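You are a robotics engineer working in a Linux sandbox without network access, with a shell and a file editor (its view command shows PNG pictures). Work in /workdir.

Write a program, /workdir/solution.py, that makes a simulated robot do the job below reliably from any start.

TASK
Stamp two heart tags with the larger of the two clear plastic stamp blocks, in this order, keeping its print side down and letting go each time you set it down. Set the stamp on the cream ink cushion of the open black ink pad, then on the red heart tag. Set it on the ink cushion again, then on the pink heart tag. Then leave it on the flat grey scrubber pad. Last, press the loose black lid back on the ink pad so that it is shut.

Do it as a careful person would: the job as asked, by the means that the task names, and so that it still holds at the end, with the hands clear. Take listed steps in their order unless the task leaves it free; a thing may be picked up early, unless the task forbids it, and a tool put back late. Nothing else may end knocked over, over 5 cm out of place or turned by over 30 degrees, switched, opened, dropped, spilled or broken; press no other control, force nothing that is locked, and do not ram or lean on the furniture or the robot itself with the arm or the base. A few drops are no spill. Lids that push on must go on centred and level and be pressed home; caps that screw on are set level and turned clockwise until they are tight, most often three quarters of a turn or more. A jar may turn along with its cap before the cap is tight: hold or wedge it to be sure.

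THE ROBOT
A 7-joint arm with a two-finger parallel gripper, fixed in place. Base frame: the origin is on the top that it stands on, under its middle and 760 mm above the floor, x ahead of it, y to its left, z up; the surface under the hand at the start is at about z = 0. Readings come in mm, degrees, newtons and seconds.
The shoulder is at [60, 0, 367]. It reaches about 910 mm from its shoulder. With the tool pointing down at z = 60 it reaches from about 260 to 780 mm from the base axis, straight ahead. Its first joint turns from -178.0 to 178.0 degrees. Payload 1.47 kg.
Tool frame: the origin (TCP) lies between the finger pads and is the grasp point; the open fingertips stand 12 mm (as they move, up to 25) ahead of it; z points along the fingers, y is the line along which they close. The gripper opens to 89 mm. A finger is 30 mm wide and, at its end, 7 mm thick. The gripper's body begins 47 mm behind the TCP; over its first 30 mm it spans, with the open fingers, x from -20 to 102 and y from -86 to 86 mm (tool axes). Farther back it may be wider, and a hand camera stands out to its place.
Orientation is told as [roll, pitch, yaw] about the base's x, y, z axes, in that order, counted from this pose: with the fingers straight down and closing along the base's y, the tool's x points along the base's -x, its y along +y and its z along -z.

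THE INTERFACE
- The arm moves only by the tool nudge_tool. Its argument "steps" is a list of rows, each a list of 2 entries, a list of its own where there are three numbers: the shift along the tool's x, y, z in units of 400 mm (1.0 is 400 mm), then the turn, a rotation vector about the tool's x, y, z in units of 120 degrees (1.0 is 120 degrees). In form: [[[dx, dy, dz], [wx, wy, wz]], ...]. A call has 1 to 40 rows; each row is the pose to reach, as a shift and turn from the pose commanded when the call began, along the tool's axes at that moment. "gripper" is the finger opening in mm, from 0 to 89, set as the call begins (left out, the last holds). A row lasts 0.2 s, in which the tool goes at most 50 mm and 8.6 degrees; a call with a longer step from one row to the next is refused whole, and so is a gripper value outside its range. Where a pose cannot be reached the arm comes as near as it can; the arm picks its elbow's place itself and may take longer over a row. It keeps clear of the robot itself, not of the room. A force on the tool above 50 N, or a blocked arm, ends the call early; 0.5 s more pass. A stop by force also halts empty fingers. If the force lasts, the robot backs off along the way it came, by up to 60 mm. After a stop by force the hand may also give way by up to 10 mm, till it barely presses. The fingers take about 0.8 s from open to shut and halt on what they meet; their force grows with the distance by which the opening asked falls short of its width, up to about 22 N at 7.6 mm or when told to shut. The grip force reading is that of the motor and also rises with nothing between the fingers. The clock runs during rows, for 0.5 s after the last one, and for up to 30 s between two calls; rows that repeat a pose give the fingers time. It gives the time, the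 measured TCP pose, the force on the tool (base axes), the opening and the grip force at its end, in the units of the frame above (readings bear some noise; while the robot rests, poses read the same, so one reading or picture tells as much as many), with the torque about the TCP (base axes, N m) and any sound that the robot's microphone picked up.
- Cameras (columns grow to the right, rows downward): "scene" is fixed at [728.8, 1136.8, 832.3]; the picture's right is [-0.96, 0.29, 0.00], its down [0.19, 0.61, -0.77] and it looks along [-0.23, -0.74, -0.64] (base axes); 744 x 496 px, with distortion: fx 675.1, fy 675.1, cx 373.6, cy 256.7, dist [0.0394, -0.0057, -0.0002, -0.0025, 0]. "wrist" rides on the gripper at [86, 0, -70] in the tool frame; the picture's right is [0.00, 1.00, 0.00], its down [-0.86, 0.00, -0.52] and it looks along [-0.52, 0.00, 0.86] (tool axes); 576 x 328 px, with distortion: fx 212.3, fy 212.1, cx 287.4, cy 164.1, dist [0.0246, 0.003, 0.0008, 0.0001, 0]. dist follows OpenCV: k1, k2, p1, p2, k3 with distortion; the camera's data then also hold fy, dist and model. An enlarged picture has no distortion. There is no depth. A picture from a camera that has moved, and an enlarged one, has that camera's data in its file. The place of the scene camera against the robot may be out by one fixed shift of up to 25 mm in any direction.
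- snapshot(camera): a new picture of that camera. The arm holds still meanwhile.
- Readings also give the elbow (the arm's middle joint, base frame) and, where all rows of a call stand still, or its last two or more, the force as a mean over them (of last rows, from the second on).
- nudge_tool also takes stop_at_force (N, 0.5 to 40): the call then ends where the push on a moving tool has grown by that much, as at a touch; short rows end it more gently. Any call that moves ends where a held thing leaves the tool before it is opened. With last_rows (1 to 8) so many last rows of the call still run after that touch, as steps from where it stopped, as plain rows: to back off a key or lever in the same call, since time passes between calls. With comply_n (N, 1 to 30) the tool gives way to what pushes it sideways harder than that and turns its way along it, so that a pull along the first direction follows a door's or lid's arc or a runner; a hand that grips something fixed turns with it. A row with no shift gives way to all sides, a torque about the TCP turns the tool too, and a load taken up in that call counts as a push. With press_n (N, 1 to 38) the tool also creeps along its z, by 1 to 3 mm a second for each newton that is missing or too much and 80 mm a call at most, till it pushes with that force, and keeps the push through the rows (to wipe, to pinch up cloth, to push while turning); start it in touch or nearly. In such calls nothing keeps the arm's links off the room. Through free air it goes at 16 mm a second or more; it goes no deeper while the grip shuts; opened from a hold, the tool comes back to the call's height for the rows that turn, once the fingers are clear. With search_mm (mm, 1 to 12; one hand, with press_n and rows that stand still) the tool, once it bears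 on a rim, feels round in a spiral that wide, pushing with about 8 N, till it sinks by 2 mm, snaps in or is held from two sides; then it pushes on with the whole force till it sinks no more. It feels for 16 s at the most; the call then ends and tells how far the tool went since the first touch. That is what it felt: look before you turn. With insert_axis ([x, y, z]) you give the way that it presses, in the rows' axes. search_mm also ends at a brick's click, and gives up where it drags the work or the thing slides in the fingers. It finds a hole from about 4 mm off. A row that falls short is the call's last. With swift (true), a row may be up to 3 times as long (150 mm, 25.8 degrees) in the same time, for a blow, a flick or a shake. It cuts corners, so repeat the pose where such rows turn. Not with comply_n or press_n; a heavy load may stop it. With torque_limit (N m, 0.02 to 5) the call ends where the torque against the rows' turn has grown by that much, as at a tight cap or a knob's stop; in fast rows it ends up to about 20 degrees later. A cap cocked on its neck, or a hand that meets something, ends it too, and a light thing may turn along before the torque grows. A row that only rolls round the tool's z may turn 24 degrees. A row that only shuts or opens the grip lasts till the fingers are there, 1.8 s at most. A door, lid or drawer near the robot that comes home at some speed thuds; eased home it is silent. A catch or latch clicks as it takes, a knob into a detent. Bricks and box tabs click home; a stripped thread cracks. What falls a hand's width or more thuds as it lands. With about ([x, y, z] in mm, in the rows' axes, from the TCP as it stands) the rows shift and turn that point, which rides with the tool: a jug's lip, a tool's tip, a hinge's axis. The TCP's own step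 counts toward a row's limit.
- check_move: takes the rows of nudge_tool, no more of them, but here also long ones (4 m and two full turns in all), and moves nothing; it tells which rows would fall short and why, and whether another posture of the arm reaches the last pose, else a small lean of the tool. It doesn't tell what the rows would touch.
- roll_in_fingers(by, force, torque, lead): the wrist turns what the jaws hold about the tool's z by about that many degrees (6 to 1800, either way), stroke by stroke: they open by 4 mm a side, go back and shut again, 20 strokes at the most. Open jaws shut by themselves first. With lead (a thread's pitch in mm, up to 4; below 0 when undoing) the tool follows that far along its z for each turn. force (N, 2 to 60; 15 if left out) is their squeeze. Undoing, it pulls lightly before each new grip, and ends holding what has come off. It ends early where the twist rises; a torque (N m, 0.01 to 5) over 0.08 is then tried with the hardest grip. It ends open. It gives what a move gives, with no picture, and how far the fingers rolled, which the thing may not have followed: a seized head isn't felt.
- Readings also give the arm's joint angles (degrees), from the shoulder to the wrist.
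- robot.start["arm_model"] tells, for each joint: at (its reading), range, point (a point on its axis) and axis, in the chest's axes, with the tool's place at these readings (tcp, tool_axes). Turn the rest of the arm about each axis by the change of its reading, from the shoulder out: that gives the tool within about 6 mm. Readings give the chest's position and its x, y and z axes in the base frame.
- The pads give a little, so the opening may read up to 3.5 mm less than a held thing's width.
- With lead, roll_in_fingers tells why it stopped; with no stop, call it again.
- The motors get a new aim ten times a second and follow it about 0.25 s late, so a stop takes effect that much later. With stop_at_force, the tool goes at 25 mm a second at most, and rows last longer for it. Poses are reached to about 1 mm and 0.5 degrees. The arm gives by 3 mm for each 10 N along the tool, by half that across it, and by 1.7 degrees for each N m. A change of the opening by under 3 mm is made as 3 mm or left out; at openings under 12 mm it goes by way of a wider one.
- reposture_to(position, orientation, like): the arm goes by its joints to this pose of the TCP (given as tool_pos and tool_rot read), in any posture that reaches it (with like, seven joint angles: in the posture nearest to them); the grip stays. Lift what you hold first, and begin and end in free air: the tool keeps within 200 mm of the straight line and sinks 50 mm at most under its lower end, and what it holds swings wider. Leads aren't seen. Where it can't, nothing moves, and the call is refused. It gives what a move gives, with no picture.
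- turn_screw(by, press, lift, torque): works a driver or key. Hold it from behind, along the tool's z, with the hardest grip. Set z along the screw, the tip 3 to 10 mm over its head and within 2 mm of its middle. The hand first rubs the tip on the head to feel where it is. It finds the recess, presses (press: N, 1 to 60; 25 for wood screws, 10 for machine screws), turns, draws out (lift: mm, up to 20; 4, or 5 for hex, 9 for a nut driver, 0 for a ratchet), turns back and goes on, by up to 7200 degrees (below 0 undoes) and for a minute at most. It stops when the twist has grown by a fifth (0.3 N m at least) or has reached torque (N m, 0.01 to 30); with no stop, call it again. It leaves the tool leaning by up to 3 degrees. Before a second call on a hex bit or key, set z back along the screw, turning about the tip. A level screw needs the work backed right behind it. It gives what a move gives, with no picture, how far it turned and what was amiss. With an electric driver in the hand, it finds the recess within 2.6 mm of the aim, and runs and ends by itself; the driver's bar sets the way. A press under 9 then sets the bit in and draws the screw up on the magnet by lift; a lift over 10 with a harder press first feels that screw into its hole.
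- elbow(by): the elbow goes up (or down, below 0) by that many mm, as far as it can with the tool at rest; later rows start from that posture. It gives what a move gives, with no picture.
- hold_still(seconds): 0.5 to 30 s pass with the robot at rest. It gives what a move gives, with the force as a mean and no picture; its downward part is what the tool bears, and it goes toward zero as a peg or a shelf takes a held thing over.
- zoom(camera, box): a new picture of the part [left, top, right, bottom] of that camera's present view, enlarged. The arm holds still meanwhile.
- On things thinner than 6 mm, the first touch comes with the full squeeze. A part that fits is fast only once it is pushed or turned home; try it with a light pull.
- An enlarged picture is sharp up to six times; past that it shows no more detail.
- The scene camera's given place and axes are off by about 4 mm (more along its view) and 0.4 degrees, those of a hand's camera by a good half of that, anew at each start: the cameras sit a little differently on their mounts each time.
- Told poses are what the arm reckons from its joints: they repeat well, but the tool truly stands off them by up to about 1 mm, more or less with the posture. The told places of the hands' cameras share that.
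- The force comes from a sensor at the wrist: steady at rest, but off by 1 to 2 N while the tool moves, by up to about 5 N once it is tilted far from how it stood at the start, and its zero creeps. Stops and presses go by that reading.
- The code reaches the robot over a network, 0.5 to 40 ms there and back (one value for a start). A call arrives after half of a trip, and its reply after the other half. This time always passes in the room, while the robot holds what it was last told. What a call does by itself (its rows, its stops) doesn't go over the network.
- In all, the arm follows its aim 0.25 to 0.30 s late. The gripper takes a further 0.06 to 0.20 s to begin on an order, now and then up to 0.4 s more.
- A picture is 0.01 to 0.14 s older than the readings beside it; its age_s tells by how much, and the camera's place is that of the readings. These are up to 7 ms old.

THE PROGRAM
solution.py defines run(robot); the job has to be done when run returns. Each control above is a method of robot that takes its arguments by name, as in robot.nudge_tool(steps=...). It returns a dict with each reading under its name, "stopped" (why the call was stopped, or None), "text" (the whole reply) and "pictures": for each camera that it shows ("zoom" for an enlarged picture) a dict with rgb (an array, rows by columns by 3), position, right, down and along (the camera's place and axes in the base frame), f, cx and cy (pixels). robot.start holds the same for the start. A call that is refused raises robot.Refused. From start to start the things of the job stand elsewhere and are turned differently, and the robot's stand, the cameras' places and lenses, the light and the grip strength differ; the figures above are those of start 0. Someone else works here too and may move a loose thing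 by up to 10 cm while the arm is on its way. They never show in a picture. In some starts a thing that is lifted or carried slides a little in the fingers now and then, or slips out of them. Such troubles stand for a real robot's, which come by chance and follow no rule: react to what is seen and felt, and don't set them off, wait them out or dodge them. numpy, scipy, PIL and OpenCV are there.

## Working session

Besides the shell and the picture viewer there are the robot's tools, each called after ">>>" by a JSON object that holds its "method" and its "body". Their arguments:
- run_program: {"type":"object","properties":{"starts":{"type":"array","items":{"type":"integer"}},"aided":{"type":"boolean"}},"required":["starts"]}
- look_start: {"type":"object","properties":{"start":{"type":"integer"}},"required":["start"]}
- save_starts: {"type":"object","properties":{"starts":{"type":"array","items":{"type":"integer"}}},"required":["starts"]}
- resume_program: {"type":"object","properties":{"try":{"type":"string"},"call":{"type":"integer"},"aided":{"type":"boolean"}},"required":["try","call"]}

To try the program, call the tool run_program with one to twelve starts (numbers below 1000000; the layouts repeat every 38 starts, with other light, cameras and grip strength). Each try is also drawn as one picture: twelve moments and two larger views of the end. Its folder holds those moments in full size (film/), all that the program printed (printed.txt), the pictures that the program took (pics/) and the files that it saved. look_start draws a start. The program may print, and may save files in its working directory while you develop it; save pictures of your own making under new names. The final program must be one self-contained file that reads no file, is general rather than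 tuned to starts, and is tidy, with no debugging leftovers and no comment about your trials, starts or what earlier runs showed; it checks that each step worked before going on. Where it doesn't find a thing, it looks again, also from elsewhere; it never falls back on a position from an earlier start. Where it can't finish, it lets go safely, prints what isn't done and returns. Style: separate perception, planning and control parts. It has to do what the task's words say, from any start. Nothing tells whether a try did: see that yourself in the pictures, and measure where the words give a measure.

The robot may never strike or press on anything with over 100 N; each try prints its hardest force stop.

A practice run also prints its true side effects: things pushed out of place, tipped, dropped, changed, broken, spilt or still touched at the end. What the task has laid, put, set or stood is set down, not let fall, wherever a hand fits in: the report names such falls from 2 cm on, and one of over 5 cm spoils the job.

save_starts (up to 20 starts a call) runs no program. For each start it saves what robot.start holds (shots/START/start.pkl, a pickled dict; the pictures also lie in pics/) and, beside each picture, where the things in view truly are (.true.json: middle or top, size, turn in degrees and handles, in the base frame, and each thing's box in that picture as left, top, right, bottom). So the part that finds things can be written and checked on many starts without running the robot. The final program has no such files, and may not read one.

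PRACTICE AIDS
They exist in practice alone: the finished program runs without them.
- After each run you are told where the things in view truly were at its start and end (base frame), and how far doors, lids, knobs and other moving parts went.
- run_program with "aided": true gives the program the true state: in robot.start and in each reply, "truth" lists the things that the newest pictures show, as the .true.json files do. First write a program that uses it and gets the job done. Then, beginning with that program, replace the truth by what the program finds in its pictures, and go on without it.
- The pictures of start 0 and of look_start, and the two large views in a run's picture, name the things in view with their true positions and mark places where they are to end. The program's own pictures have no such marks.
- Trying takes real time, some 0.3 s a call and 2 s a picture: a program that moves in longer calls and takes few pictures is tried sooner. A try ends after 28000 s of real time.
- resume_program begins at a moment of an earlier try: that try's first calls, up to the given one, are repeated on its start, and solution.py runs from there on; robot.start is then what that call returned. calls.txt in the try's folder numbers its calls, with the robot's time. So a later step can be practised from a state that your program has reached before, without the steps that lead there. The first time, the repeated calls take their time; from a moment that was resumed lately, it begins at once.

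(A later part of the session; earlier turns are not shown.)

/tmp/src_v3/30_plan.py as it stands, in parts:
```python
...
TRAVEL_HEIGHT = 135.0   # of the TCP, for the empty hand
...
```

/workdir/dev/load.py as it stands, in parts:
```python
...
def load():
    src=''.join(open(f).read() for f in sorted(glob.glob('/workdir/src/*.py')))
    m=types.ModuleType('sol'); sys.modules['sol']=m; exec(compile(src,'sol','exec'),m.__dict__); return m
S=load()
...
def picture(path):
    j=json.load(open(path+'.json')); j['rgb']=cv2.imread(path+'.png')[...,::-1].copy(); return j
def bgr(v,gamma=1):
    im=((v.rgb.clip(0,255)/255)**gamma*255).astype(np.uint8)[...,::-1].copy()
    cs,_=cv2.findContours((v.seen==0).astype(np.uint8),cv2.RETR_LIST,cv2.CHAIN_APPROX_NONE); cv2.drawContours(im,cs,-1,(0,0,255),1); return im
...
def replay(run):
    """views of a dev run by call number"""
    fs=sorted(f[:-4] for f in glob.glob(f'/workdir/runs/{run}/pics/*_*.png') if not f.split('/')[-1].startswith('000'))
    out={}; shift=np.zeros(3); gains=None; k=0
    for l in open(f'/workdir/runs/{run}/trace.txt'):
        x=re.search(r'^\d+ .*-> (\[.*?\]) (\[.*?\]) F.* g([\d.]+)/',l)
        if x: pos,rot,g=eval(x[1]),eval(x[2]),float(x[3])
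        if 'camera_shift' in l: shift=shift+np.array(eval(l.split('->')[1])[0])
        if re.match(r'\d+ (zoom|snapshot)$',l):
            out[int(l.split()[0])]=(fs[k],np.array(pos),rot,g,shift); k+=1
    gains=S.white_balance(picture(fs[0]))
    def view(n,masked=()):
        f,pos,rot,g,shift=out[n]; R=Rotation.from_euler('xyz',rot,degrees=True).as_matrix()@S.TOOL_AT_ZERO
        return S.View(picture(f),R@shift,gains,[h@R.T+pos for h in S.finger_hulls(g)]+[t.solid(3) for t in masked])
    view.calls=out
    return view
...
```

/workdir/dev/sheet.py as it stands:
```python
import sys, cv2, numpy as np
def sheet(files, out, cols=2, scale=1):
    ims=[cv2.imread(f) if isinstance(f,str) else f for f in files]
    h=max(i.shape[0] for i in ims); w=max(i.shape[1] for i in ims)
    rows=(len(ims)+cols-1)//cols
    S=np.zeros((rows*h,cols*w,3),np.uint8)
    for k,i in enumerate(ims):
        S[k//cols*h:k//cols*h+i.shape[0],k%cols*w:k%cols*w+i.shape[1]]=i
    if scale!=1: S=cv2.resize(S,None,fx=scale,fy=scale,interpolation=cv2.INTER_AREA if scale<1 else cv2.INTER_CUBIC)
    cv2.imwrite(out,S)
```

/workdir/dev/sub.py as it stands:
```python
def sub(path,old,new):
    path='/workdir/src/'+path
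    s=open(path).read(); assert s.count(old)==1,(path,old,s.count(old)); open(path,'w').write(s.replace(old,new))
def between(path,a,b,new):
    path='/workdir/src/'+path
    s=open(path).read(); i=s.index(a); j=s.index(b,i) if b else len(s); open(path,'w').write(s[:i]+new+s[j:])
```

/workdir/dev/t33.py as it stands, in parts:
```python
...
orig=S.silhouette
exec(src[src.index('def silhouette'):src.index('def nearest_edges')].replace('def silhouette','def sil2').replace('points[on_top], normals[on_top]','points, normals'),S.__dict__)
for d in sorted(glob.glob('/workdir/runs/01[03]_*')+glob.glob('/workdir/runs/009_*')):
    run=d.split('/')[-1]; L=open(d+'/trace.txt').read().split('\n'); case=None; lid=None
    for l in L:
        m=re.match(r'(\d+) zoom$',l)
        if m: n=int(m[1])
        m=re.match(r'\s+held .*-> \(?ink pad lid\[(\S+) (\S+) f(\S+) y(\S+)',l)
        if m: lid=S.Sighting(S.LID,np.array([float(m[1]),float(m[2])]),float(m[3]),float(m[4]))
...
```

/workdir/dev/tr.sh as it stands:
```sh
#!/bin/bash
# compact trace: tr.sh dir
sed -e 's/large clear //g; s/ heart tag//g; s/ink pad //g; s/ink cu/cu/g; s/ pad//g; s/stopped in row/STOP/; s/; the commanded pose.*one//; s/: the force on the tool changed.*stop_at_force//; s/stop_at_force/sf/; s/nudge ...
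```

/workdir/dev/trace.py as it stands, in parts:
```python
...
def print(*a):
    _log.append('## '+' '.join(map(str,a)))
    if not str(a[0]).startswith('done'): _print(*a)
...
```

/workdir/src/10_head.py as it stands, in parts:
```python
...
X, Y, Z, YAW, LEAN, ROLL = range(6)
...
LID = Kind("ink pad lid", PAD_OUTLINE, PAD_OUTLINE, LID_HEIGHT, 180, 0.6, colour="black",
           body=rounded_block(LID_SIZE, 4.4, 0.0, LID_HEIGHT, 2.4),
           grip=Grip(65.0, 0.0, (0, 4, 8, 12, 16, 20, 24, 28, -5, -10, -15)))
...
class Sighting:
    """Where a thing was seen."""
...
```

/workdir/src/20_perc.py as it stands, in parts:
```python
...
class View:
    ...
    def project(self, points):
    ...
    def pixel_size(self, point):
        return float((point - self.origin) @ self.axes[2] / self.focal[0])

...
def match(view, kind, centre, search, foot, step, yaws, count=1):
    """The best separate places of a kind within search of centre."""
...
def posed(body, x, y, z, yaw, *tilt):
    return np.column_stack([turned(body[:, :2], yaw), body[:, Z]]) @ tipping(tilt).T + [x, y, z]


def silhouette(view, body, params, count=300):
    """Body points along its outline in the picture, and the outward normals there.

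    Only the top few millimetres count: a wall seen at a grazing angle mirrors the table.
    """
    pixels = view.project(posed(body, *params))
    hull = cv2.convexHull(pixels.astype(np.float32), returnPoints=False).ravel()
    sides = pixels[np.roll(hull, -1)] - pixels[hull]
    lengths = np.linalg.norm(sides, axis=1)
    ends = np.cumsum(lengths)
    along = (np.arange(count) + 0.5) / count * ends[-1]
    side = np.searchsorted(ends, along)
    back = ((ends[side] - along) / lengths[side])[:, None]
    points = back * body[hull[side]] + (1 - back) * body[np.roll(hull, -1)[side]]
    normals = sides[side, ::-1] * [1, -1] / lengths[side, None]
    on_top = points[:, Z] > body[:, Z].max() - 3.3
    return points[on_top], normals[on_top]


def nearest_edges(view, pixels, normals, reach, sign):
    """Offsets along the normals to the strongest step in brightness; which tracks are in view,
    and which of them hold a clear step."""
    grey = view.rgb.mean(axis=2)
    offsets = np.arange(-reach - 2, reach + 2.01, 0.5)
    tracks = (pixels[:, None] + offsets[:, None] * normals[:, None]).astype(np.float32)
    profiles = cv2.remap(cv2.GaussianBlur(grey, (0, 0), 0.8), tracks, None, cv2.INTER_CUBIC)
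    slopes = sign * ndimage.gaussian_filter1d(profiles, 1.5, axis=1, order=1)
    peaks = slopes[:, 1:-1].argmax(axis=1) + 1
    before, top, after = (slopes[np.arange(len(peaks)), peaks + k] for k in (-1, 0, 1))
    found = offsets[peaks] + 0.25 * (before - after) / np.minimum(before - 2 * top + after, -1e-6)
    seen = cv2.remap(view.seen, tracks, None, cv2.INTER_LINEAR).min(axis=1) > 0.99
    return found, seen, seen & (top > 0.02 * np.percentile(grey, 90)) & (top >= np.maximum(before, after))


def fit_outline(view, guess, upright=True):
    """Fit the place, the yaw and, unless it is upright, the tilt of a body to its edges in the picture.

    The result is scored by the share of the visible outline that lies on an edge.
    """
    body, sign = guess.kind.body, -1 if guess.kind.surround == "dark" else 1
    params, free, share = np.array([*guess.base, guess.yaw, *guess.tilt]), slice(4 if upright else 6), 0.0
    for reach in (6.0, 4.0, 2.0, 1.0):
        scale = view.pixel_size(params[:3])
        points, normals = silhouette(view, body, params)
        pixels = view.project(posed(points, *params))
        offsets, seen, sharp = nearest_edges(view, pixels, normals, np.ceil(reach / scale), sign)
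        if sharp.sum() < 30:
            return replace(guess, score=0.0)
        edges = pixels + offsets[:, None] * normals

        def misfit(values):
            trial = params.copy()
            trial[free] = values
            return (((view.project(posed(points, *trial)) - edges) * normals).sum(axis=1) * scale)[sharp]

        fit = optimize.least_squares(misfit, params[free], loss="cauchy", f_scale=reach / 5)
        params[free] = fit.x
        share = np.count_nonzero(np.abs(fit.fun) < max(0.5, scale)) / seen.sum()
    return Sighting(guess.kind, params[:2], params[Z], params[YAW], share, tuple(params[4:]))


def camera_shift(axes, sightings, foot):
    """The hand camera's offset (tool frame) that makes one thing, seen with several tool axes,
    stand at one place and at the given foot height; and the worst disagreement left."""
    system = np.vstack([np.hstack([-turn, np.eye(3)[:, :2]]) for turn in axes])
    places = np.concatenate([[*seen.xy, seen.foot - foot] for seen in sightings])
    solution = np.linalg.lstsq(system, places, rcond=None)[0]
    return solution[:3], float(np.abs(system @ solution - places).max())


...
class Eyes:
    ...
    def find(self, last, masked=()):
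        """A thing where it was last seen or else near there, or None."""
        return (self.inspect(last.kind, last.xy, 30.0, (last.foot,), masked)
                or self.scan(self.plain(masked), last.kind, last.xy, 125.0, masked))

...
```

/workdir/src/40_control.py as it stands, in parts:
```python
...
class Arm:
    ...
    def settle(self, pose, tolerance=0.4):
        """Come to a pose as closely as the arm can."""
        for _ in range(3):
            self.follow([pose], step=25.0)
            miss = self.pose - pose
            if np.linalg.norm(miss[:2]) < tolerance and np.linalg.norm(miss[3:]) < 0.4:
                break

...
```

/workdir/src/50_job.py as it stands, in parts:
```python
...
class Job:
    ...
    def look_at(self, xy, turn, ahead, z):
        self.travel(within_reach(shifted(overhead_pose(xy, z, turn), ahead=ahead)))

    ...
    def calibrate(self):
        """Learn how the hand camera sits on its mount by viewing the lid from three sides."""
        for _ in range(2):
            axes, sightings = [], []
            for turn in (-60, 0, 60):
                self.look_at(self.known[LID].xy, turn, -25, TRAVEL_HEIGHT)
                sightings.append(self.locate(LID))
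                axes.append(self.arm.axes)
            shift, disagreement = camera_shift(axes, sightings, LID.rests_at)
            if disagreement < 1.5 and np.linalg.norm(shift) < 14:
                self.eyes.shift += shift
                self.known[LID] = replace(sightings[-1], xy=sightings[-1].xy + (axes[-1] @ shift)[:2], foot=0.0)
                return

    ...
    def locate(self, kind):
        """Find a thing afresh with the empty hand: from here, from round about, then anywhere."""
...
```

```bash
cd /workdir && cat > dev/t34.py <<'E'
from load import *
out=[]
R=replay('014_start5')
lid=lambda *p: S.Sighting(S.LID,np.array(p[:2],float),p[2],p[3])
for n,K,est,m in ((205,S.LID,(644.2,465.6,25.3,168,.7,2.6),[]),(206,S.CUSHION,(608.3,469.7,.6,168.2,0,0),[lid(644.2,465.6,25.3,168)]),(219,S.LID,(634.1,463.7,30.3,167.9,-1.4,-4.9),[]),(241,S.CUSHION,(608.3,469.3,.6,168.2,0,0),[lid(641,464.4,32.7,167.9)])):
    v=R(n,m); im=bgr(v,.7)
    pts,_=S.silhouette(v,K.body,np.array(est,float))
    for q in v.project(S.posed(pts,*est))[::3]: cv2.circle(im,tuple(np.round(q).astype(int)),1,(0,255,0),-1)
    out.append(cv2.resize(im,(576,328)))
cv2.imwrite('a.png',np.vstack([np.hstack(out[:2]),np.hstack(out[2:])]))
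E
cd dev && python3 t34.py
```

```text
(no output)
```

View /workdir/dev/a.png

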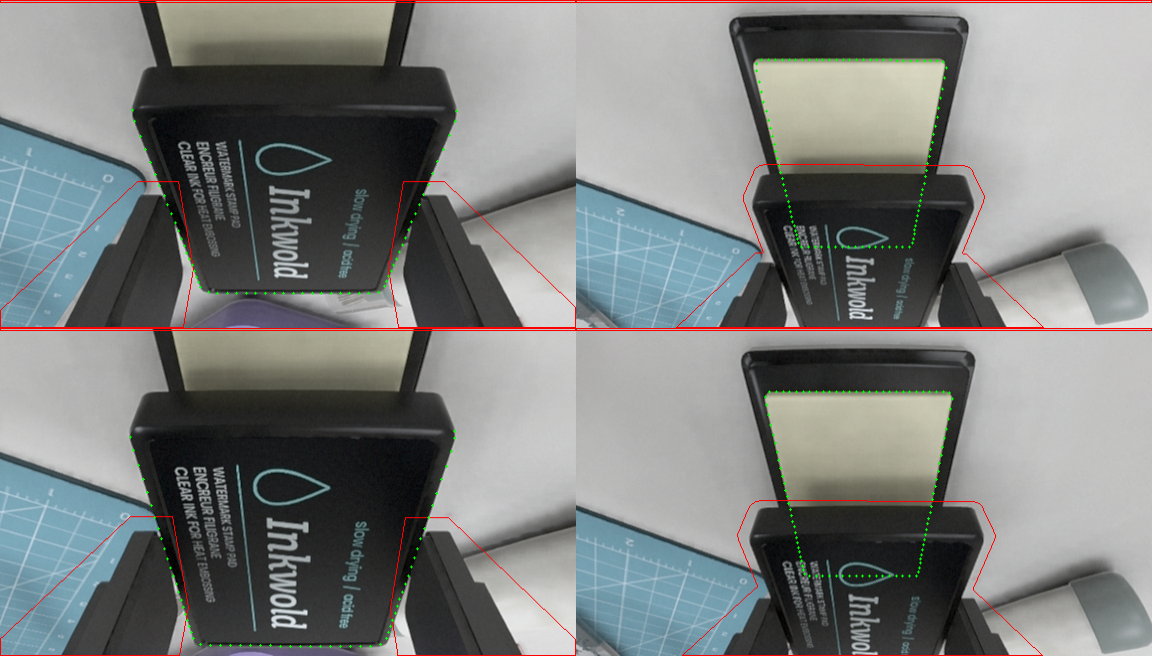

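```bash
cd /workdir && cat > dev/t35.py <<'E'
from load import *
import re,os
from dataclasses import replace
src=''.join(open(f).read() for f in sorted(glob.glob('/workdir/src/*.py')))
orig=S.silhouette
new=src[src.index('def silhouette'):src.index('def nearest_edges')].replace('def silhouette','def sil2').replace("    on_top = points[:, Z] > body[:, Z].max() - 3.3\n","""    below, above = (view.project(posed(points + [0, 0, z], *params)) for z in (0, 1))
    facing = ((below - above) * normals).sum(axis=1) * view.pixel_size(params[:3])
    on_top = (points[:, Z] > body[:, Z].max() - 3.3) | (facing > LIM)
""")
exec(new,S.__dict__)
for d in sorted(glob.glob('/workdir/runs/01[0234]_*')+glob.glob('/workdir/runs/009_*')):
    run=d.split('/')[-1]; L=open(d+'/trace.txt').read().split('\n'); cases=[]
    for l in L:
        m=re.match(r'(\d+) zoom$',l)
        if m: n=int(m[1])
        m=re.match(r'\s+held  ink pad lid\[(\S+) (\S+) f(\S+) y(\S+)',l)
        if m: cases.append((n,S.Sighting(S.LID,np.array([float(m[1]),float(m[2])]),float(m[3]),float(m[4]))))
    if not cases: continue
    R=replay(run)
    for n,g in cases[:6 if run=='014_start5' else 1]:
        v=R(n); o=[]; u=v.origin[:2]-g.xy; dist=np.linalg.norm(u); u/=dist; w=np.array([-u[1],u[0]])
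        for sil,lim in ((orig,0),(S.sil2,.5),(S.sil2,.3)):
            S.silhouette=sil; S.LIM=lim
            f=S.fit_outline(v,g,upright=False)
            o.append('%5.1f %4.1f %4.1f p%4.1f r%4.1f s%.2f'%((f.xy-g.xy)@u,(f.xy-g.xy)@w,f.foot-g.foot,np.array(f.tilt)@w,np.array(f.tilt)@u,f.score))
        print(run[1:].replace('start','').ljust(6),int(dist),' | '.join(o))
E
cd dev && python3 t35.py 2>&1
```

```text
09_10  77   0.2 -0.8  1.7 p-0.6 r-0.1 s1.00 |   0.2 -0.8  1.7 p-0.6 r-0.1 s1.00 |   0.7 -0.8  1.8 p-0.3 r-0.1 s0.93
09_13  78  -0.5 -0.8  1.0 p-0.6 r 0.6 s0.96 |  -0.5 -0.8  1.0 p-0.6 r 0.6 s0.96 |  -0.1 -0.8  1.1 p-0.3 r 0.6 s0.93
09_14  84   0.4 -0.3  1.1 p-0.0 r-0.2 s0.96 |   0.4 -0.3  1.1 p-0.0 r-0.2 s0.96 |   0.8 -0.3  1.3 p 0.2 r-0.2 s0.91
09_15  87   0.4 -1.0  1.2 p 0.2 r 0.1 s0.99 |   0.4 -1.0  1.2 p 0.2 r 0.1 s0.99 |   0.9 -1.0  1.3 p 0.5 r 0.1 s0.93
09_16  92  -0.2 -0.5  0.6 p-0.5 r-0.4 s1.00 |   0.3 -0.5  0.7 p-0.2 r-0.4 s0.93 |   0.3 -0.5  0.7 p-0.2 r-0.4 s0.93
09_17  69   0.2 -1.1  1.3 p-0.1 r 0.0 s1.00 |   0.2 -1.1  1.3 p-0.1 r 0.0 s1.00 |   0.2 -1.1  1.3 p-0.1 r 0.0 s1.00
09_2   84   0.6  0.1  0.8 p-0.5 r-0.7 s0.97 |   0.6  0.1  0.8 p-0.5 r-0.7 s0.97 |   0.9  0.0  0.9 p-0.3 r-0.6 s0.80
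09_4   84   0.0 -0.4  1.3 p-0.2 r 0.2 s1.00 |   0.0 -0.4  1.3 p-0.2 r 0.2 s1.00 |   0.1 -0.4  1.3 p-0.1 r 0.3 s0.72
09_6   55   0.4 -0.2  1.2 p-0.4 r 0.0 s0.99 |   0.4 -0.2  1.2 p-0.4 r 0.0 s0.99 |   0.4 -0.2  1.2 p-0.4 r 0.0 s0.99
09_7   87   0.8 -0.1  1.0 p-0.5 r-0.0 s1.00 |   1.0 -0.1  1.0 p-0.4 r-0.0 s0.68 |   4.0 -0.1  1.8 p 1.0 r 0.2 s0.79
09_9   83  -0.3  0.0  1.0 p-0.5 r 0.0 s1.00 |  -0.3  0.0  1.0 p-0.5 r 0.0 s1.00 |   3.6 -0.2  2.1 p 1.4 r-0.5 s0.73
10_1   104   0.4 -0.4  0.9 p-0.2 r 0.5 s1.00 |   1.2 -0.4  1.0 p 0.1 r 0.5 s0.86 |   1.2 -0.4  1.0 p 0.1 r 0.5 s0.86
10_18  88   0.4 -0.1  0.9 p-0.6 r-0.6 s0.99 |   0.8 -0.1  1.0 p-0.4 r-0.6 s0.87 |   0.8 -0.1  0.9 p-0.4 r-0.6 s0.87
10_19  84  -6.0 -0.5 -1.2 p-0.1 r 0.1 s1.00 |  -6.0 -0.5 -1.2 p-0.1 r 0.1 s1.00 |  -5.7 -0.5 -1.2 p 0.1 r 0.1 s0.88
10_20  85  -4.8 -0.6 -2.0 p-0.0 r-0.6 s1.00 |  -4.5 -0.6 -1.9 p 0.2 r-0.6 s0.79 |  -4.6 -0.6 -1.9 p 0.1 r-0.6 s0.80
10_22  85  -0.1  0.4  0.7 p-0.0 r 0.2 s1.00 |  -0.1  0.4  0.7 p-0.0 r 0.2 s1.00 |   0.4  0.4  0.8 p 0.2 r 0.3 s0.93
10_23  84   0.3  0.2  1.3 p 0.0 r 0.1 s1.00 |   0.3  0.2  1.3 p 0.0 r 0.1 s1.00 |   0.8  0.2  1.4 p 0.3 r 0.1 s0.96
10_25  86  -0.2  0.3  0.7 p-0.1 r 0.6 s0.87 |   0.3  0.3  0.8 p 0.2 r 0.5 s0.88 |   0.3  0.3  0.8 p 0.2 r 0.5 s0.89
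10_39  103   0.7  0.9  1.1 p-0.2 r 0.6 s0.96 |   1.5  0.9  1.2 p 0.0 r 0.6 s0.73 |   1.5  0.9  1.2 p 0.0 r 0.6 s0.73
12_17  70   0.9 -1.6  0.6 p-0.1 r 0.8 s0.96 |   0.9 -1.6  0.6 p-0.1 r 0.8 s0.96 |   0.9 -1.6  0.6 p-0.1 r 0.8 s0.96
12_2   84   0.4  0.1  1.4 p-0.4 r-0.4 s0.95 |   0.4  0.1  1.4 p-0.4 r-0.4 s0.95 |   0.7  0.1  1.4 p-0.2 r-0.3 s0.84
13_11  84   1.0 -0.7  1.5 p 0.1 r-0.5 s1.00 |   1.0 -0.7  1.5 p 0.1 r-0.5 s1.00 |   1.4 -0.7  1.6 p 0.3 r-0.5 s1.00
13_12  86   0.1 -0.7  0.9 p 0.4 r 0.4 s1.00 |   0.1 -0.7  0.9 p 0.4 r 0.4 s1.00 |   0.5 -0.8  1.0 p 0.7 r 0.6 s0.70
13_21  89   0.5 -0.5  1.4 p 0.1 r-0.1 s0.95 |   0.5 -0.5  1.4 p 0.1 r-0.1 s0.95 |   0.9 -0.4  1.5 p 0.3 r-0.2 s0.89
13_3   71   0.9 -0.0  1.6 p 0.0 r-0.0 s0.98 |   0.9 -0.0  1.6 p 0.0 r-0.0 s0.98 |   0.9 -0.0  1.6 p 0.0 r-0.0 s0.98
13_5   85   0.9 -0.1  1.6 p 0.3 r 0.1 s1.00 |   0.9 -0.1  1.6 p 0.3 r 0.1 s1.00 |   1.2 -0.1  1.7 p 0.5 r 0.1 s0.95
14_21  95  -1.9 -0.1 -4.5 p 4.6 r-1.5 s0.76 |  -4.7  1.1 -7.8 p 7.2 r-2.7 s0.55 |  -4.7  1.1 -7.8 p 7.2 r-2.7 s0.55
14_24  83   0.2  0.2  1.6 p-0.4 r 0.1 s0.94 |   0.2  0.2  1.6 p-0.4 r 0.1 s0.94 |   0.6  0.2  1.7 p-0.2 r 0.2 s0.96
14_26  81  -0.5  0.5  1.3 p-0.7 r 0.3 s1.00 |  -0.5  0.5  1.3 p-0.7 r 0.3 s1.00 |  -0.2  0.5  1.4 p-0.4 r 0.4 s1.00
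14_5   80   0.8  0.1  1.2 p 0.1 r 0.1 s1.00 |   0.8  0.1  1.2 p 0.1 r 0.1 s1.00 |   1.1  0.1  1.2 p 0.3 r 0.1 s0.94
14_5   100   0.4 -0.6 -2.8 p-2.7 r-0.1 s0.97 |   1.3 -0.6 -2.6 p-2.4 r-0.1 s0.92 |   1.3 -0.6 -2.6 p-2.4 r-0.1 s0.92
14_5   102  -0.1  0.0 -0.3 p-0.1 r 0.2 s0.98 |   0.8 -0.1 -0.2 p 0.2 r 0.2 s0.97 |   0.8 -0.1 -0.2 p 0.2 r 0.2 s0.97
14_5   102  -0.2  0.3  0.1 p-0.1 r-0.3 s0.90 |   0.8  0.1  0.2 p 0.2 r-0.3 s0.85 |   0.8  0.1  0.2 p 0.2 r-0.3 s0.85
14_5   102  -1.1 -0.2  0.7 p 5.0 r 0.3 s0.83 |  -0.1 -0.3  0.8 p 5.4 r 0.3 s0.85 |  -0.1 -0.3  0.8 p 5.4 r 0.3 s0.85
14_5   97   0.1 -0.0  0.2 p 0.1 r 0.2 s0.96 |   1.0 -0.1  0.3 p 0.5 r 0.2 s0.93 |   1.0 -0.1  0.3 p 0.5 r 0.2 s0.93
14_8   61   0.6 -0.6  1.7 p-0.1 r 0.1 s0.83 |   0.6 -0.6  1.7 p-0.1 r 0.1 s0.83 |   0.6 -0.6  1.7 p-0.1 r 0.1 s0.83
```

```bash
cd /workdir && dev/tr.sh 014_start21 170 | sed -n '/done set the stamp on the scr/,$p' | cut -c1-135; echo; dev/tr.sh 014_start5 170 | awk '/attempt 2: the cushion needs/{f=1} f' | sed -n '9,42p' | cut -c1-135;  grep -B1 -A1 'fit_outline.*lid.* t' runs/014_start21/trace.txt | grep zoom
```

```text
## done set the stamp on the scrubber
142 t180.9 rows5 {'gripper': 83.0} -> [479.2 523.1 107.4] [-0.2 -0.6 -141.6] F[0.8 0.5 0.0] g83.1/0 J[47 56 5 69 -5 55 15] 
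 plan_grasp lid[290.8 171.3 f-5.5 y44.7 s0.79] cushion[378.0 367.3 f-3.9 y92.5 s0.73] -> (44.72,0)
143 t184.5 rows15 -> [290.4 171.3 86.4] [0.2 0.3 -135.4] F[0.5 0.3 0.2] g83.1/0 J[29 3 6 165 -3 10 -5] 
 measure_leaning lid [290.8 171.3] 45.00 -> lid[286.1 173.0 f-4.8 y44.7 t0.2,-0.1 s1.00]
145 t187.3 rows4 -> [286.1 173.5 52.3] [-0.2 0.1 -135.4] F[0.7 0.2 0.2] g83.1/0 J[33 13 1 164 -7 1 -1] 
146 t188.5 rows3 -> [286.5 172.6 37.5] [0.2 0.1 -135.4] F[0.6 0.3 0.3] g83.1/0 J[36 18 -1 163 -8 -1 -1] 
147 t190.2 rows3 {'sf': 6.0} -> [285.3 172.7 17.3] [0.2 0.1 -135.4] F[0.7 0.2 0.2] g83.1/0 J[38 24 -2 162 -7 -6 -1] 
 measure lid [286.1 173.0] 40.00 -4.78 -> lid[286.9 173.5 f-3.2 y44.7 s0.67]
149 t192.6 rows5 {'gripper': 50.0} -> [285.6 172.9 20.3] [0.0 0.1 -135.4] F[-0.6 -0.3 9.3] g64.8/24 J[37 23 -2 162 -8 -5 -1] 
## FAKE cushion[435.0 329.7 f-3.9 y67.7 s0.73] for cushion[378.0 367.3 f-3.9 y92.5 s0.73]
150 t195.6 rows12 -> [416.2 283.4 52.7] [0.0 0.0 -112.3] F[0.3 0.3 0.1] g64.8/24 J[28 30 8 130 -12 20 -20] 
 held lid[416.3 283.8 f27.6 y67.7 s0.00] -> lid[416.8 284.3 f29.5 y67.4 t-0.2,0.1 s0.96]
 measure cushion [435.0 329.7] 30.00 -3.89 -> cushion[402.0 329.7 f-3.9 y120.0 s0.15]
 measure cushion [387.0 368.7] 20.00 0.00 -> cushion[380.9 365.7 f-3.1 y92.4 s0.56]
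155 t198.0 rows7 -> [383.1 314.5 52.7] [0.1 0.0 -87.6] F[0.6 0.3 0.1] g64.8/24 J[28 30 13 131 -19 20 -33] 
 held lid[383.3 315.6 f29.5 y92.1 s0.00] -> lid[382.9 315.5 f29.7 y92.1 t-0.2,-0.0 s1.00]
 measure cushion [380.9 365.7] 30.00 -3.11 -> cushion[382.5 365.1 f-3.1 y92.3 s0.95]
158 t199.6 rows4 -> [381.7 364.4 52.6] [-0.1 -0.3 -87.0] F[0.6 0.1 0.1] g64.8/24 J[33 34 14 122 -19 25 -30] 
159 t200.8 rows3 -> [383.2 363.3 38.4] [0.1 0.2 -87.5] F[0.4 0.2 0.0] g64.8/24 J[33 36 13 122 -20 22 -29] 
160 t202.0 rows3 -> [382.4 364.9 39.4] [-0.1 -0.3 -87.5] F[0.6 0.0 0.1] g64.8/24 J[34 36 13 122 -20 23 -29] 
161 t203.2 rows3 -> [382.5 364.9 38.2] [-0.1 -0.3 -87.5] F[0.5 0.1 0.2] g64.8/24 J[34 36 13 122 -20 23 -29] 
162 t206.6 rows20 {'sf': 11.0} -> [383.6 365.3 26.0] [0.1 0.2 -87.4] F[0.5 0.6 0.7] g64.8/24 J[34 38 12 121 -20 21 -29] STOP 15: the fo
163 t208.6 rows5 {'gripper': 83.0} -> [383.4 364.6 26.2] [-0.1 -0.3 -87.4] F[0.5 0.4 0.1] g83.1/0 J[34 38 12 121 -20 22 -29] 
164 t210.1 rows5 -> [382.4 363.8 95.6] [-0.1 -0.3 -87.4] F[0.5 0.5 0.0] g83.1/0 J[30 28 17 124 -16 30 -32] 
 measure lid [383.4 366.4] 30.00 2.66 -> lid[383.4 364.6 f1.4 y92.2 s0.77]
 measure cushion [382.5 365.1] 30.00 -3.14 -> cushion[221.4 204.0 f-3.1 y-6.0 s-0.00]
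## done shut the ink
168 t212.3 rows5 {'gripper': 89.0} -> [382.5 363.9 96.3] [-0.1 -0.3 -87.4] F[0.6 0.4 0.0] g88.8/0 J[30 27 17 124 -16 30 -32] 
169 t213.2 rows2 -> [382.8 363.7 134.9] [0.0 -0.2 -87.4] F[0.6 0.5 0.3] g88.8/0 J[28 22 19 124 -13 35 -34] 

198 t235.4 rows4 -> [251.9 144.1 60.1] [-0.3 -15.4 -135.8] F[-0.2 0.0 -0.8] g83.1/0 J[31 10 5 161 -6 24 -1] 
199 t236.5 rows3 -> [252.7 143.8 46.6] [0.2 -14.8 -136.4] F[0.2 0.3 -0.2] g83.1/0 J[32 14 3 160 -8 20 1] 
200 t237.7 rows3 -> [252.7 143.8 46.5] [0.2 -14.8 -135.9] F[-0.2 0.1 0.0] g83.1/0 J[32 14 3 160 -9 20 0] 
201 t239.4 rows4 {'sf': 6.0} -> [252.5 143.4 26.0] [0.2 -14.9 -135.9] F[-0.1 0.3 -0.3] g83.1/0 J[33 19 1 159 -11 15 2] 
 measure lid [252.5 143.8] 40.00 0.75 -> lid[253.4 144.4 f2.0 y44.0 s0.68]
203 t241.5 rows5 {'gripper': 50.0} -> [252.4 143.3 26.1] [0.2 -14.9 -135.9] F[-0.3 0.2 0.5] g64.8/25 J[33 19 2 159 -11 15 2] 
204 t248.1 rows30 -> [644.9 464.7 53.3] [0.2 -14.6 -11.7] F[0.2 0.3 -0.4] g64.8/25 J[33 78 19 41 -36 55 -112] 
 held lid[644.4 464.9 f28.0 y168.3 s0.00] -> lid[644.2 465.6 f25.3 y168.0 t0.7,2.6 s0.97]
 measure cushion [610.2 471.7] 30.00 -1.43 -> cushion[603.6 470.2 f-1.4 y168.5 s0.00]
 measure cushion [604.2 471.7] 20.00 0.00 -> cushion[603.0 470.8 f0.0 y168.5 s0.00]
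209 t250.2 rows6 -> [682.5 416.2 58.4] [-0.1 -17.3 -12.1] F[0.9 0.4 -0.7] g64.8/25 J[28 74 17 47 -38 51 -113] 
 held lid[683.0 416.7 f30.3 y167.6 s0.00] -> lid[683.1 416.7 f30.0 y167.5 t-0.2,0.1 s0.98]
 measure cushion [610.2 471.7] 30.00 -1.43 -> cushion[608.0 469.9 f0.1 y168.4 s0.73]
212 t252.2 rows6 -> [639.1 463.6 58.2] [0.0 -17.3 -11.2] F[0.6 0.2 -0.4] g64.8/25 J[33 73 17 50 -39 51 -108] 
 held lid[639.7 464.1 f29.8 y168.4 s0.00] -> lid[639.8 463.8 f29.9 y168.4 t0.3,0.1 s0.90]
 measure cushion [608.0 469.9] 30.00 0.08 -> cushion[601.3 470.8 f0.5 y168.0 s0.60]
215 t253.7 rows4 -> [600.9 469.9 58.6] [0.0 -17.3 -11.2] F[0.9 -0.1 -0.6] g64.8/25 J[34 66 16 63 -40 47 -101] 
216 t254.9 rows3 -> [600.6 470.8 47.0] [0.0 -17.3 -11.7] F[0.6 0.1 -0.6] g64.8/25 J[34 68 16 62 -41 46 -101] 
217 t258.1 rows20 {'sf': 11.0} -> [601.4 471.0 39.0] [0.1 -17.4 -11.7] F[0.6 0.5 1.0] g64.8/25 J[35 69 16 61 -41 46 -100] STOP 14: the 
218 t259.6 rows5 -> [632.4 463.6 57.9] [-0.2 -17.2 -11.6] F[1.0 0.2 -0.7] g64.8/25 J[33 72 17 52 -39 51 -106] 
 held lid[633.0 463.7 f29.6 y168.0 s0.00] -> lid[634.1 463.7 f30.3 y167.9 t-1.4,-4.9 s0.83]
 measure cushion [601.3 470.8] 30.00 0.45 -> cushion[601.3 470.8 f0.5 y168.5 s0.42]
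 measure cushion [601.3 470.8] 20.00 0.00 -> cushion[601.3 470.8 f0.0 y168.5 s0.42]
223 t261.7 rows6 -> [674.4 418.7 59.1] [0.0 -12.1 -11.9] F[0.3 0.0 -0.8] g64.8/25 J[28 77 20 42 -34 56 -118] 
 held lid[673.7 419.4 f31.5 y167.6 s0.00] -> lid[673.5 419.5 f31.7 y167.8 t-0.3,-0.1 s0.99]
 measure cushion [601.3 470.8] 30.00 0.45 -> cushion[608.3 469.7 f0.6 y168.2 s0.59]
## attempt 3: the cushion needs another grasp
226 t268.7 rows31 -> [253.3 141.2 56.6] [-0.2 -12.2 -135.5] F[0.3 0.2 -0.1] g64.8/25 J[27 10 7 163 -9 18 0] 
227 t271.7 rows18 {'sf': 3.0} -> [253.3 141.3 30.3] [0.3 -12.0 -135.6] F[-0.1 -0.1 0.1] g64.8/25 J[31 17 2 162 -15 12 4] STOP 10: the f
228 t273.6 rows5 {'gripper': 83.0} -> [253.3 141.4 30.3] [0.3 -12.0 -135.6] F[-0.1 -0.3 -0.2] g82.8/0 J[31 17 2 162 -15 12 4] 
229 t275.2 rows5 -> [253.0 140.7 100.3] [0.3 -12.0 -135.6] F[-0.2 0.1 -0.6] g82.8/0 J[27 -2 9 165 -2 29 -4] 
 plan_grasp lid[254.6 141.5 f0.8 y44.1 s0.00] cushion[608.3 469.7 f0.6 y168.2 s0.59] -> (44.13,-15)
230 t276.3 rows3 -> [255.2 141.7 96.5] [-0.2 -15.2 -136.0] F[-0.3 0.2 0.1] g82.8/0 J[27 1 9 162 -3 32 -3] 
 measure lid [254.6 141.5] 30.00 0.75 -> lid[253.0 141.5 f0.8 y44.3 s0.75]
19 zoom
21 zoom
23 zoom
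25 zoom
27 zoom
29 zoom
31 zoom
33 zoom
144 zoom
151 zoom
156 zoom
```

```bash
cd /workdir && dev/tr.sh 014_start21 250 | sed -n '1,/plan_grasp/p' | grep -E 'lid|camera' | cut -c1-250; grep -h camera_shift runs/0{09,10,13,14}*/trace.txt | sed 's/.*->//' | tr '\n' ' '
```

```text
 measure lid [296.9 176.3] 20.00 0.00 -> lid[270.6 185.1 f-23.0 y44.8 s0.70]
 measure lid [270.6 185.1] 30.00 0.00 -> lid[286.0 178.3 f-5.4 y45.0 s0.74]
 measure_leaning lid [286.0 178.3] 45.00 -> lid[288.8 180.9 f5.0 y50.4 t-22.1,-11.0 s0.76]
 measure_leaning lid [288.8 180.9] 45.00 -> lid[286.2 173.4 f-4.6 y44.4 t1.9,-1.2 s0.93]
 measure_leaning lid [286.2 173.4] 45.00 -> lid[286.2 173.4 f0.0 y0.0 s0.00]
 measure lid [286.2 173.4] 30.00 -4.64 -> lid[290.7 171.3 f-5.2 y44.7 s0.79]
 measure_leaning lid [290.7 171.3] 45.00 -> lid[290.7 171.3 f0.0 y0.0 s0.00]
 camera_shift (arr,arr,arr) (lid[288.8 180.9 f5.0 y50.4 t-22.1,-11.0 s0.76],lid[286.2 173.4 f-4.6 y44.4 t1.9,-1.2 s0.93],lid[290.7 171.3 f-5.2 y44.7 s0.79]) 0.00 -> ([5.5 2.5 -1.6],6.62)
 measure_leaning lid [290.7 171.3] 45.00 -> lid[288.2 179.6 f0.1 y47.2 t-8.6,-3.5 s0.67]
 measure_leaning lid [288.2 179.6] 45.00 -> lid[286.3 173.3 f-4.5 y44.4 t1.6,-1.1 s0.95]
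 measure_leaning lid [286.3 173.3] 45.00 -> lid[286.3 173.3 f0.0 y0.0 s0.00]
 measure lid [286.3 173.3] 30.00 -4.53 -> lid[290.8 171.3 f-5.5 y44.7 s0.79]
 measure_leaning lid [290.8 171.3] 45.00 -> lid[290.8 171.3 f0.0 y0.0 s0.00]
 camera_shift (arr,arr,arr) (lid[288.2 179.6 f0.1 y47.2 t-8.6,-3.5 s0.67],lid[286.3 173.3 f-4.5 y44.4 t1.6,-1.1 s0.95],lid[290.8 171.3 f-5.5 y44.7 s0.79]) 0.00 -> ([5.0 1.6 -3.3],3.45)
 ([-1.5, 0.9, 1.4],0.21)  ([-1.6, -0.5, 0.7],0.18)  ([-0.6, -1.2, -3.4],0.23)  ([0.9, 0.4, -5.6],0.09)  ([1.5, 0.2, -1.3],0.23)  ([0.9, 1.5, -0.2],0.14)  ([-0.6, 2.9, -1.5],0.13)  ([-1.1, 0.6, -5.6],0.12)  ([1.0, 0.3, -3.3],0.15)  ([1.7, -2.3, -0.7],0.26)  ([-1.1, 1.5, 2.0],0.37)  ([2.5, 4.1, -3.4],0.18)  ([3.3, 0.7, -0.5],0.17)  ([0.4, -0.1, -4.6],0.18)  ([0.3, -0.7, -1.2],0.14)  ([0.2, -1.2, -1.1],0.21)  ([-1.0, 1.9, 2.5],0.22)  ([0.8, 2.4, 1.4],0.22)  ([2.0, 0.2, -1.8],0.49)  ([-0.7, -0.0, -1.7],0.13)  ([0.8, 0.2, 0.3],0.13)  ([5.1, 0.2, -5.3],0.11)  ([-4.8, -1.3, -0.4],0.09)  ([0.3, 0.3, 2.8],0.12)  ([-1.8, 1.0, 0.8],0.17)  ([5.5, 2.5, -1.6],6.62)  ([5.0, 1.6, -3.3],3.45)  ([-2.8, 0.2, -2.5],0.16)  ([1.1, -1.6, -3.2],0.36)  ([0.2, 0.2, 2.9],0.14)  ([-1.6, 1.1, 0.9],0.14) 
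```

```bash
cd /workdir && cat > dev/t36.py <<'E'
from load import *
import re,os
from dataclasses import replace
from multiprocessing import Pool
src=''.join(open(f).read() for f in sorted(glob.glob('/workdir/src/*.py')))
body=src[src.index('def fit_outline'):src.index('def camera_shift')]
exec(body.replace('def fit_outline','def fit2').replace('(6.0, 4.0, 2.0, 1.0)','(10.0, 6.0, 4.0, 2.0, 1.0)'),S.__dict__)
def one(d):
    run=d.split('/')[-1]; L=open(d+'/trace.txt').read().split('\n'); cases=[]; lid=None; out=[]
    for l in L:
        m=re.match(r'(\d+) zoom$',l)
        if m: n=int(m[1])
        if "'gripper': 83" in l: lid=None
        m=re.match(r'\s+held .*-> \(?ink pad lid\[(\S+) (\S+) f(\S+) y(\S+)',l)
        if m: lid=S.Sighting(S.LID,np.array([float(m[1]),float(m[2])]),float(m[3]),float(m[4]))
        m=re.match(r'\s+fit_outline\s+(ink cushion|ink pad lid)\[(\S+) (\S+) f(\S+) y(\S+) s\S+ -> .*s(\S+)\]',l)
        if m: cases.append((n,S.Sighting(S.CUSHION if 'cush' in m[1] else S.LID,np.array([float(m[2]),float(m[3])]),float(m[4]),float(m[5])),[lid] if lid and 'cush' in m[1] else [],' t' not in l.split('->')[1]))
    R=replay(run)
    for n,g,m,up in cases:
        v=R(n,m); a=S.fit_outline(v,g,up); b=S.fit2(v,g,up)
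        if np.linalg.norm(a.base-b.base)>.5 and max(a.score,b.score)>.6: out.append('%s %d %s %s %s %.2f | %s %.2f'%(run,n,g.kind.name[-4:],up,a.base,a.score,b.base,b.score))
    return len(cases),out
with Pool(8) as p:
    r=p.map(one,sorted(glob.glob('/workdir/runs/01[04]_*')+glob.glob('/workdir/runs/009_*')))
print(sum(x[0] for x in r)); print('\n'.join(l for x in r for l in x[1]))
E
cd dev && nproc && python3 t36.py 2>&1
```

```text
2
415
009_start1 171  lid True [213.72 105.98  -7.3 ] 1.00 | [213.94 106.37  -6.58] 1.00
009_start1 255  lid True [213.61 105.56  -7.83] 1.00 | [214.   106.23  -6.57] 1.00
009_start10 13  lid True [236.03 193.87 -59.56] 0.99 | [244.33 191.01 -49.75] 0.99
009_start10 22  lid True [336.84 179.61  59.43] 1.00 | [317.13 177.21  35.79] 1.00
009_start13 8  lid True [183.36 150.81 -86.64] 0.74 | [253.74 141.51  -1.14] 1.00
009_start14 10  lid True [276.16 180.92 -18.55] 1.00 | [275.05 181.31 -19.88] 1.00
009_start15 6  lid True [271.87 184.46 -22.55] 1.00 | [269.32 185.37 -25.62] 1.00
009_start16 10  lid True [178.46 152.69 -90.59] 0.71 | [247.98 143.4   -6.11] 1.00
009_start16 11 hion True [396.75 360.68 -17.07] 0.58 | [398.62 364.52 -16.39] 0.79
009_start17 25  lid True [272.56 184.53 -17.78] 1.00 | [269.2  185.73 -21.78] 1.00
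009_start2 10  lid True [228.29 200.6  -70.99] 1.00 | [236.64 197.62 -61.06] 1.00
009_start4 13  lid True [277.93 183.27 -20.02] 1.00 | [276.04 183.94 -22.32] 1.00
009_start6 25  lid True [273.38 182.28 -19.57] 1.00 | [272.02 182.76 -21.19] 1.00
010_start18 10  lid True [274.61 181.62 -18.42] 1.00 | [270.59 183.03 -23.22] 1.00
010_start22 13  lid True [277.93 181.89 -14.14] 1.00 | [277.1  182.19 -15.14] 1.00
010_start23 24  lid True [262.17 148.96   1.84] 0.55 | [251.05 137.81   1.83] 1.00
010_start39 24  lid True [ 485.6 -130.7    0. ] 0.00 | [ 439.67 -280.14 -286.88] 0.98
014_start21 6  lid True [270.6  185.11 -23.  ] 1.00 | [266.45 186.6  -27.95] 1.00
014_start21 45 hion True [383.13 370.77   0.22] 0.28 | [391.57 371.05   0.05] 0.81
014_start21 89 hion True [383.42 369.78   1.71] 0.36 | [389.62 370.04   1.64] 1.00
014_start21 151  lid False [415.59 282.05  23.11] 0.76 | [424.57 292.41  34.38] 0.96
014_start21 156  lid False [386.38 323.68  33.92] 0.99 | [386.53 326.06  34.6 ] 1.00
014_start24 6  lid True [278.94 182.72 -16.73] 1.00 | [278.03 183.05 -17.84] 1.00
014_start26 25  lid True [278.31 179.68 -19.56] 1.00 | [277.1  180.11 -21.02] 1.00
014_start5 23  lid True [259.52 146.82   1.24] 0.54 | [248.86 136.46   2.09] 1.00
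014_start5 206 hion True [601.34 470.55   0.6 ] 0.59 | [607.86 469.3    0.62] 1.00
014_start5 208 hion True [601.34 470.75   0.58] 0.58 | [607.81 469.48   0.59] 1.00
014_start5 214 hion True [601.33 470.71   0.44] 0.65 | [608.07 469.45   0.44] 1.00
014_start8 6  lid True [273.42 182.51 -18.  ] 1.00 | [269.45 183.89 -22.73] 1.00
014_start8 164  lid False [574.95 461.6   31.12] 0.83 | [575.89 464.42  37.69] 0.80
```

```bash
cd /workdir && cat > /tmp/e3.py <<'E'
import sys; sys.path.insert(0,'/workdir/dev')
from sub import *
between('20_perc.py','def fit_outline','def camera_shift','''def fit_outline(view, guess, upright=True):
    """Fit the place, the yaw and, unless it is upright, the tilt of a body to its edges in the picture.

    A slight pull keeps the guessed height where the edges in view say nothing about it.
    The result is scored by the share of the visible outline that lies on an edge.
    """
    body, sign = guess.kind.body, -1 if guess.kind.surround == "dark" else 1
    params, free, share = np.array([*guess.base, guess.yaw, *guess.tilt]), slice(4 if upright else 6), 0.0
    for reach in (10.0 if upright else 6.0, 4.0, 2.0, 1.0):
        scale = view.pixel_size(params[:3])
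        points, normals = silhouette(view, body, params)
        pixels = view.project(posed(points, *params))
        offsets, seen, sharp = nearest_edges(view, pixels, normals, np.ceil(reach / scale), sign)
        if sharp.sum() < 30:
            return replace(guess, score=0.0)
        edges = pixels + offsets[:, None] * normals

        def misfit(values):
            trial = params.copy()
            trial[free] = values
            off_edge = ((view.project(posed(points, *trial)) - edges) * normals).sum(axis=1)[sharp] * scale
            return np.append(off_edge, np.full(len(off_edge), 0.02 * (trial[Z] - guess.foot)))

        fit = optimize.least_squares(misfit, params[free], loss="cauchy", f_scale=reach / 5)
        params[free] = fit.x
        share = np.count_nonzero(np.abs(fit.fun[:sharp.sum()]) < max(0.5, scale)) / seen.sum()
    return Sighting(guess.kind, params[:2], params[Z], params[YAW], share, tuple(params[4:]))


''')
sub('50_job.py','''                self.look_at(self.known[LID].xy, turn, -25, TRAVEL_HEIGHT)
                sightings.append(self.locate(LID))
''','''                self.look_at(self.known[LID].xy, turn, -33, TRAVEL_HEIGHT)
                self.known[LID] = self.eyes.find(self.known[LID]) or self.locate(LID)
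                sightings.append(self.known[LID])
''')
sub('50_job.py','''        for _ in range(2):
            axes, sightings''','''        for _ in range(3):
            axes, sightings''')
E
python3 /tmp/e3.py; cd dev; python3 - <<'E'
s=open('t36.py').read()
s=s.replace("src=''.join(open(f).read() for f in sorted(glob.glob('/workdir/src/*.py')))","src=open('/tmp/src_v3/20_perc.py').read()")
s=s.replace(".replace('(6.0, 4.0, 2.0, 1.0)','(10.0, 6.0, 4.0, 2.0, 1.0)')","")
s=s.replace("a=S.fit_outline(v,g,up); b=S.fit2(v,g,up)","b=S.fit_outline(v,g,up); a=S.fit2(v,g,up)").replace(">.5 and",">.35 and").replace("Pool(8)","Pool(2)")
s=s.replace("    R=replay(run)","    if run=='014_start21': cases=cases[:1]\n    R=replay(run)")
open('t37.py','w').write(s)
E
python3 t37.py | sed 's/start//; s/ True//; s/  */ /g'
```

```text
390
009_1 30 hion [433.75 453.62 -15.75] 0.98 | [434.16 453.16 -14.86] 0.96
009_1 38 lid [214.02 106.33 -6.63] 1.00 | [215.75 109.35 -0.88] 0.95
009_1 72 hion [433.59 453.75 -15.82] 1.00 | [433.97 453.31 -14.96] 1.00
009_1 79 lid [213.53 105.7 -7.55] 1.00 | [213.72 105.95 -7.01] 1.00
009_1 113 hion [433.72 453.61 -15.96] 0.98 | [434.14 453.12 -15.02] 0.95
009_1 121 lid [213.74 106.19 -6.35] 1.00 | [215.37 109.02 -0.94] 0.97
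009_1 163 hion [433.61 453.63 -15.68] 0.97 | [434.01 453.17 -14.79] 0.96
009_1 171 lid [213.72 105.98 -7.3 ] 1.00 | [213.9 106.22 -6.8 ] 1.00
009_1 205 hion [433.63 453.72 -15.82] 1.00 | [433.99 453.31 -15.02] 0.99
009_1 213 lid [213.5 105.64 -7.68] 1.00 | [213.68 105.87 -7.18] 1.00
009_1 247 hion [433.55 453.71 -15.99] 0.96 | [434.03 453.17 -14.94] 0.92
009_1 255 lid [213.61 105.56 -7.83] 1.00 | [215.7 109.19 -0.91] 0.96
009_10 13 lid [236.03 193.87 -59.56] 0.99 | [286.26 176.61 -0.21] 1.00
009_10 22 lid [336.84 179.61 59.43] 1.00 | [287.27 173.51 0. ] 1.00
009_10 27 lid [290.21 172.63 -1.58] 1.00 | [290.46 173.17 -0.88] 1.00
009_13 8 lid [183.36 150.81 -86.64] 0.74 | [254.61 141.32 -0.2 ] 1.00
009_13 15 hion [548.09 495.71 -3.51] 0.91 | [548.32 495.07 -2.54] 0.92
009_13 19 lid [255.13 138.41 -1.94] 1.00 | [255.53 139.2 -1. ] 1.00
009_14 10 lid [276.16 180.92 -18.55] 1.00 | [291.51 175.55 -0.13] 1.00
009_14 15 hion [525.63 480.74 -5.64] 0.81 | [525.87 480.26 -4.85] 0.83
009_15 6 lid [271.87 184.46 -22.55] 1.00 | [290.56 177.86 -0.13] 1.00
009_15 7 hion [517.35 396.35 -10.28] 0.81 | [517.52 395.07 -8.94] 0.80
009_16 10 lid [178.46 152.69 -90.59] 0.71 | [253.12 142.25 -0.56] 1.00
009_16 18 lid [251.9 137.88 -3.81] 1.00 | [252.95 139.89 -1.41] 0.99
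009_17 25 lid [272.56 184.53 -17.78] 1.00 | [287.36 179.25 -0.15] 1.00
009_2 10 lid [228.29 200.6 -70.99] 1.00 | [287.81 179.42 -0.16] 1.00
009_2 20 hion [463. 512.51 -4.59] 0.69 | [463.28 512.13 -4.01] 0.69
009_2 24 lid [286.81 174.67 -1.99] 1.00 | [287.17 175.44 -0.97] 1.00
009_4 13 lid [277.93 183.27 -20.02] 1.00 | [294.31 177.45 -0.14] 1.00
009_4 19 hion [501.86 489.01 -8.73] 0.91 | [502.31 488.24 -7.46] 0.78
009_6 25 lid [273.38 182.28 -19.57] 1.00 | [289.6 176.59 -0.13] 1.00
009_6 30 hion [556.93 447.06 -6.84] 0.93 | [557.14 446.56 -5.86] 0.93
009_7 14 lid [251.6 140.51 -4.44] 1.00 | [255.19 139.72 -0.56] 1.00
009_7 19 hion [429.13 430.91 -12. ] 1.00 | [429.43 430.63 -11.37] 1.00
009_9 21 hion [482.09 499.81 -6.28] 0.82 | [483.83 497.28 -2.37] 0.76
009_9 24 lid [253.08 139.33 0.84] 1.00 | [252.93 139.03 0.49] 1.00
010_1 30 hion [433.65 453.66 -15.85] 0.97 | [434.05 453.2 -14.96] 0.95
010_1 38 lid [213.59 105.78 -7.73] 1.00 | [213.78 106.04 -7.19] 1.00
010_18 10 lid [274.61 181.62 -18.42] 1.00 | [289.9 176.3 -0.12] 1.00
010_18 16 hion [570.55 442.57 -3.25] 0.72 | [570.62 442.41 -2.92] 0.72
010_19 23 lid [250.46 141.43 -8.15] 1.00 | [257.51 139.85 -0.47] 0.97
010_19 24 hion [500.97 342.26 -21.91] 0.79 | [502.98 330. -6.34] 0.70
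010_20 34 lid [252.39 137.14 -3.92] 1.00 | [253.48 139.26 -1.39] 1.00
010_22 13 lid [277.93 181.89 -14.14] 1.00 | [289.56 177.8 -0.14] 1.00
010_22 18 hion [427.78 511. -7.6 ] 0.70 | [428.21 510.46 -6.78] 0.69
010_23 24 lid [262.17 148.96 1.84] 0.55 | [250.66 137.07 0.95] 1.00
010_23 27 lid [251.89 140.82 1.49] 1.00 | [251.73 140.49 0.76] 1.00
010_25 21 lid [250.13 138.66 -2.22] 1.00 | [250.61 139.57 -1.14] 1.00
010_39 30 hion [434.51 448.64 -16.55] 1.00 | [434.86 448.24 -15.75] 1.00
010_39 37 lid [215. 101.33 -6.25] 1.00 | [216.6 104.24 -0.83] 0.97
014_21 6 lid [270.6 185.11 -23. ] 1.00 | [289.77 178.28 -0.14] 1.00
014_24 6 lid [278.94 182.72 -16.73] 1.00 | [292.68 177.83 -0.14] 1.00
014_24 11 hion [330.36 468.73 -18.44] 1.00 | [342.92 458.36 -0.01] 1.00
014_26 25 lid [278.31 179.68 -19.56] 1.00 | [294.22 174.14 -0.25] 0.98
014_26 30 hion [597.17 469.78 -5.84] 0.71 | [597.24 469.42 -5.2 ] 0.71
014_5 23 lid [259.52 146.82 1.24] 0.54 | [248.39 135.59 1.07] 1.00
014_5 27 lid [250.06 138.98 0.93] 1.00 | [249.95 138.76 0.45] 1.00
014_5 68 hion [609.47 468.73 1.4 ] 0.92 | [609.4 468.53 1.04] 0.95
014_5 206 hion [601.34 470.55 0.6 ] 0.59 | [607.86 469.3 0.6 ] 1.00
014_5 208 hion [601.34 470.75 0.58] 0.58 | [607.82 469.48 0.59] 1.00
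014_5 214 hion [601.33 470.71 0.44] 0.65 | [608.07 469.45 0.44] 1.00
014_8 6 lid [273.42 182.51 -18. ] 1.00 | [288.36 177.32 -0.16] 1.00
```

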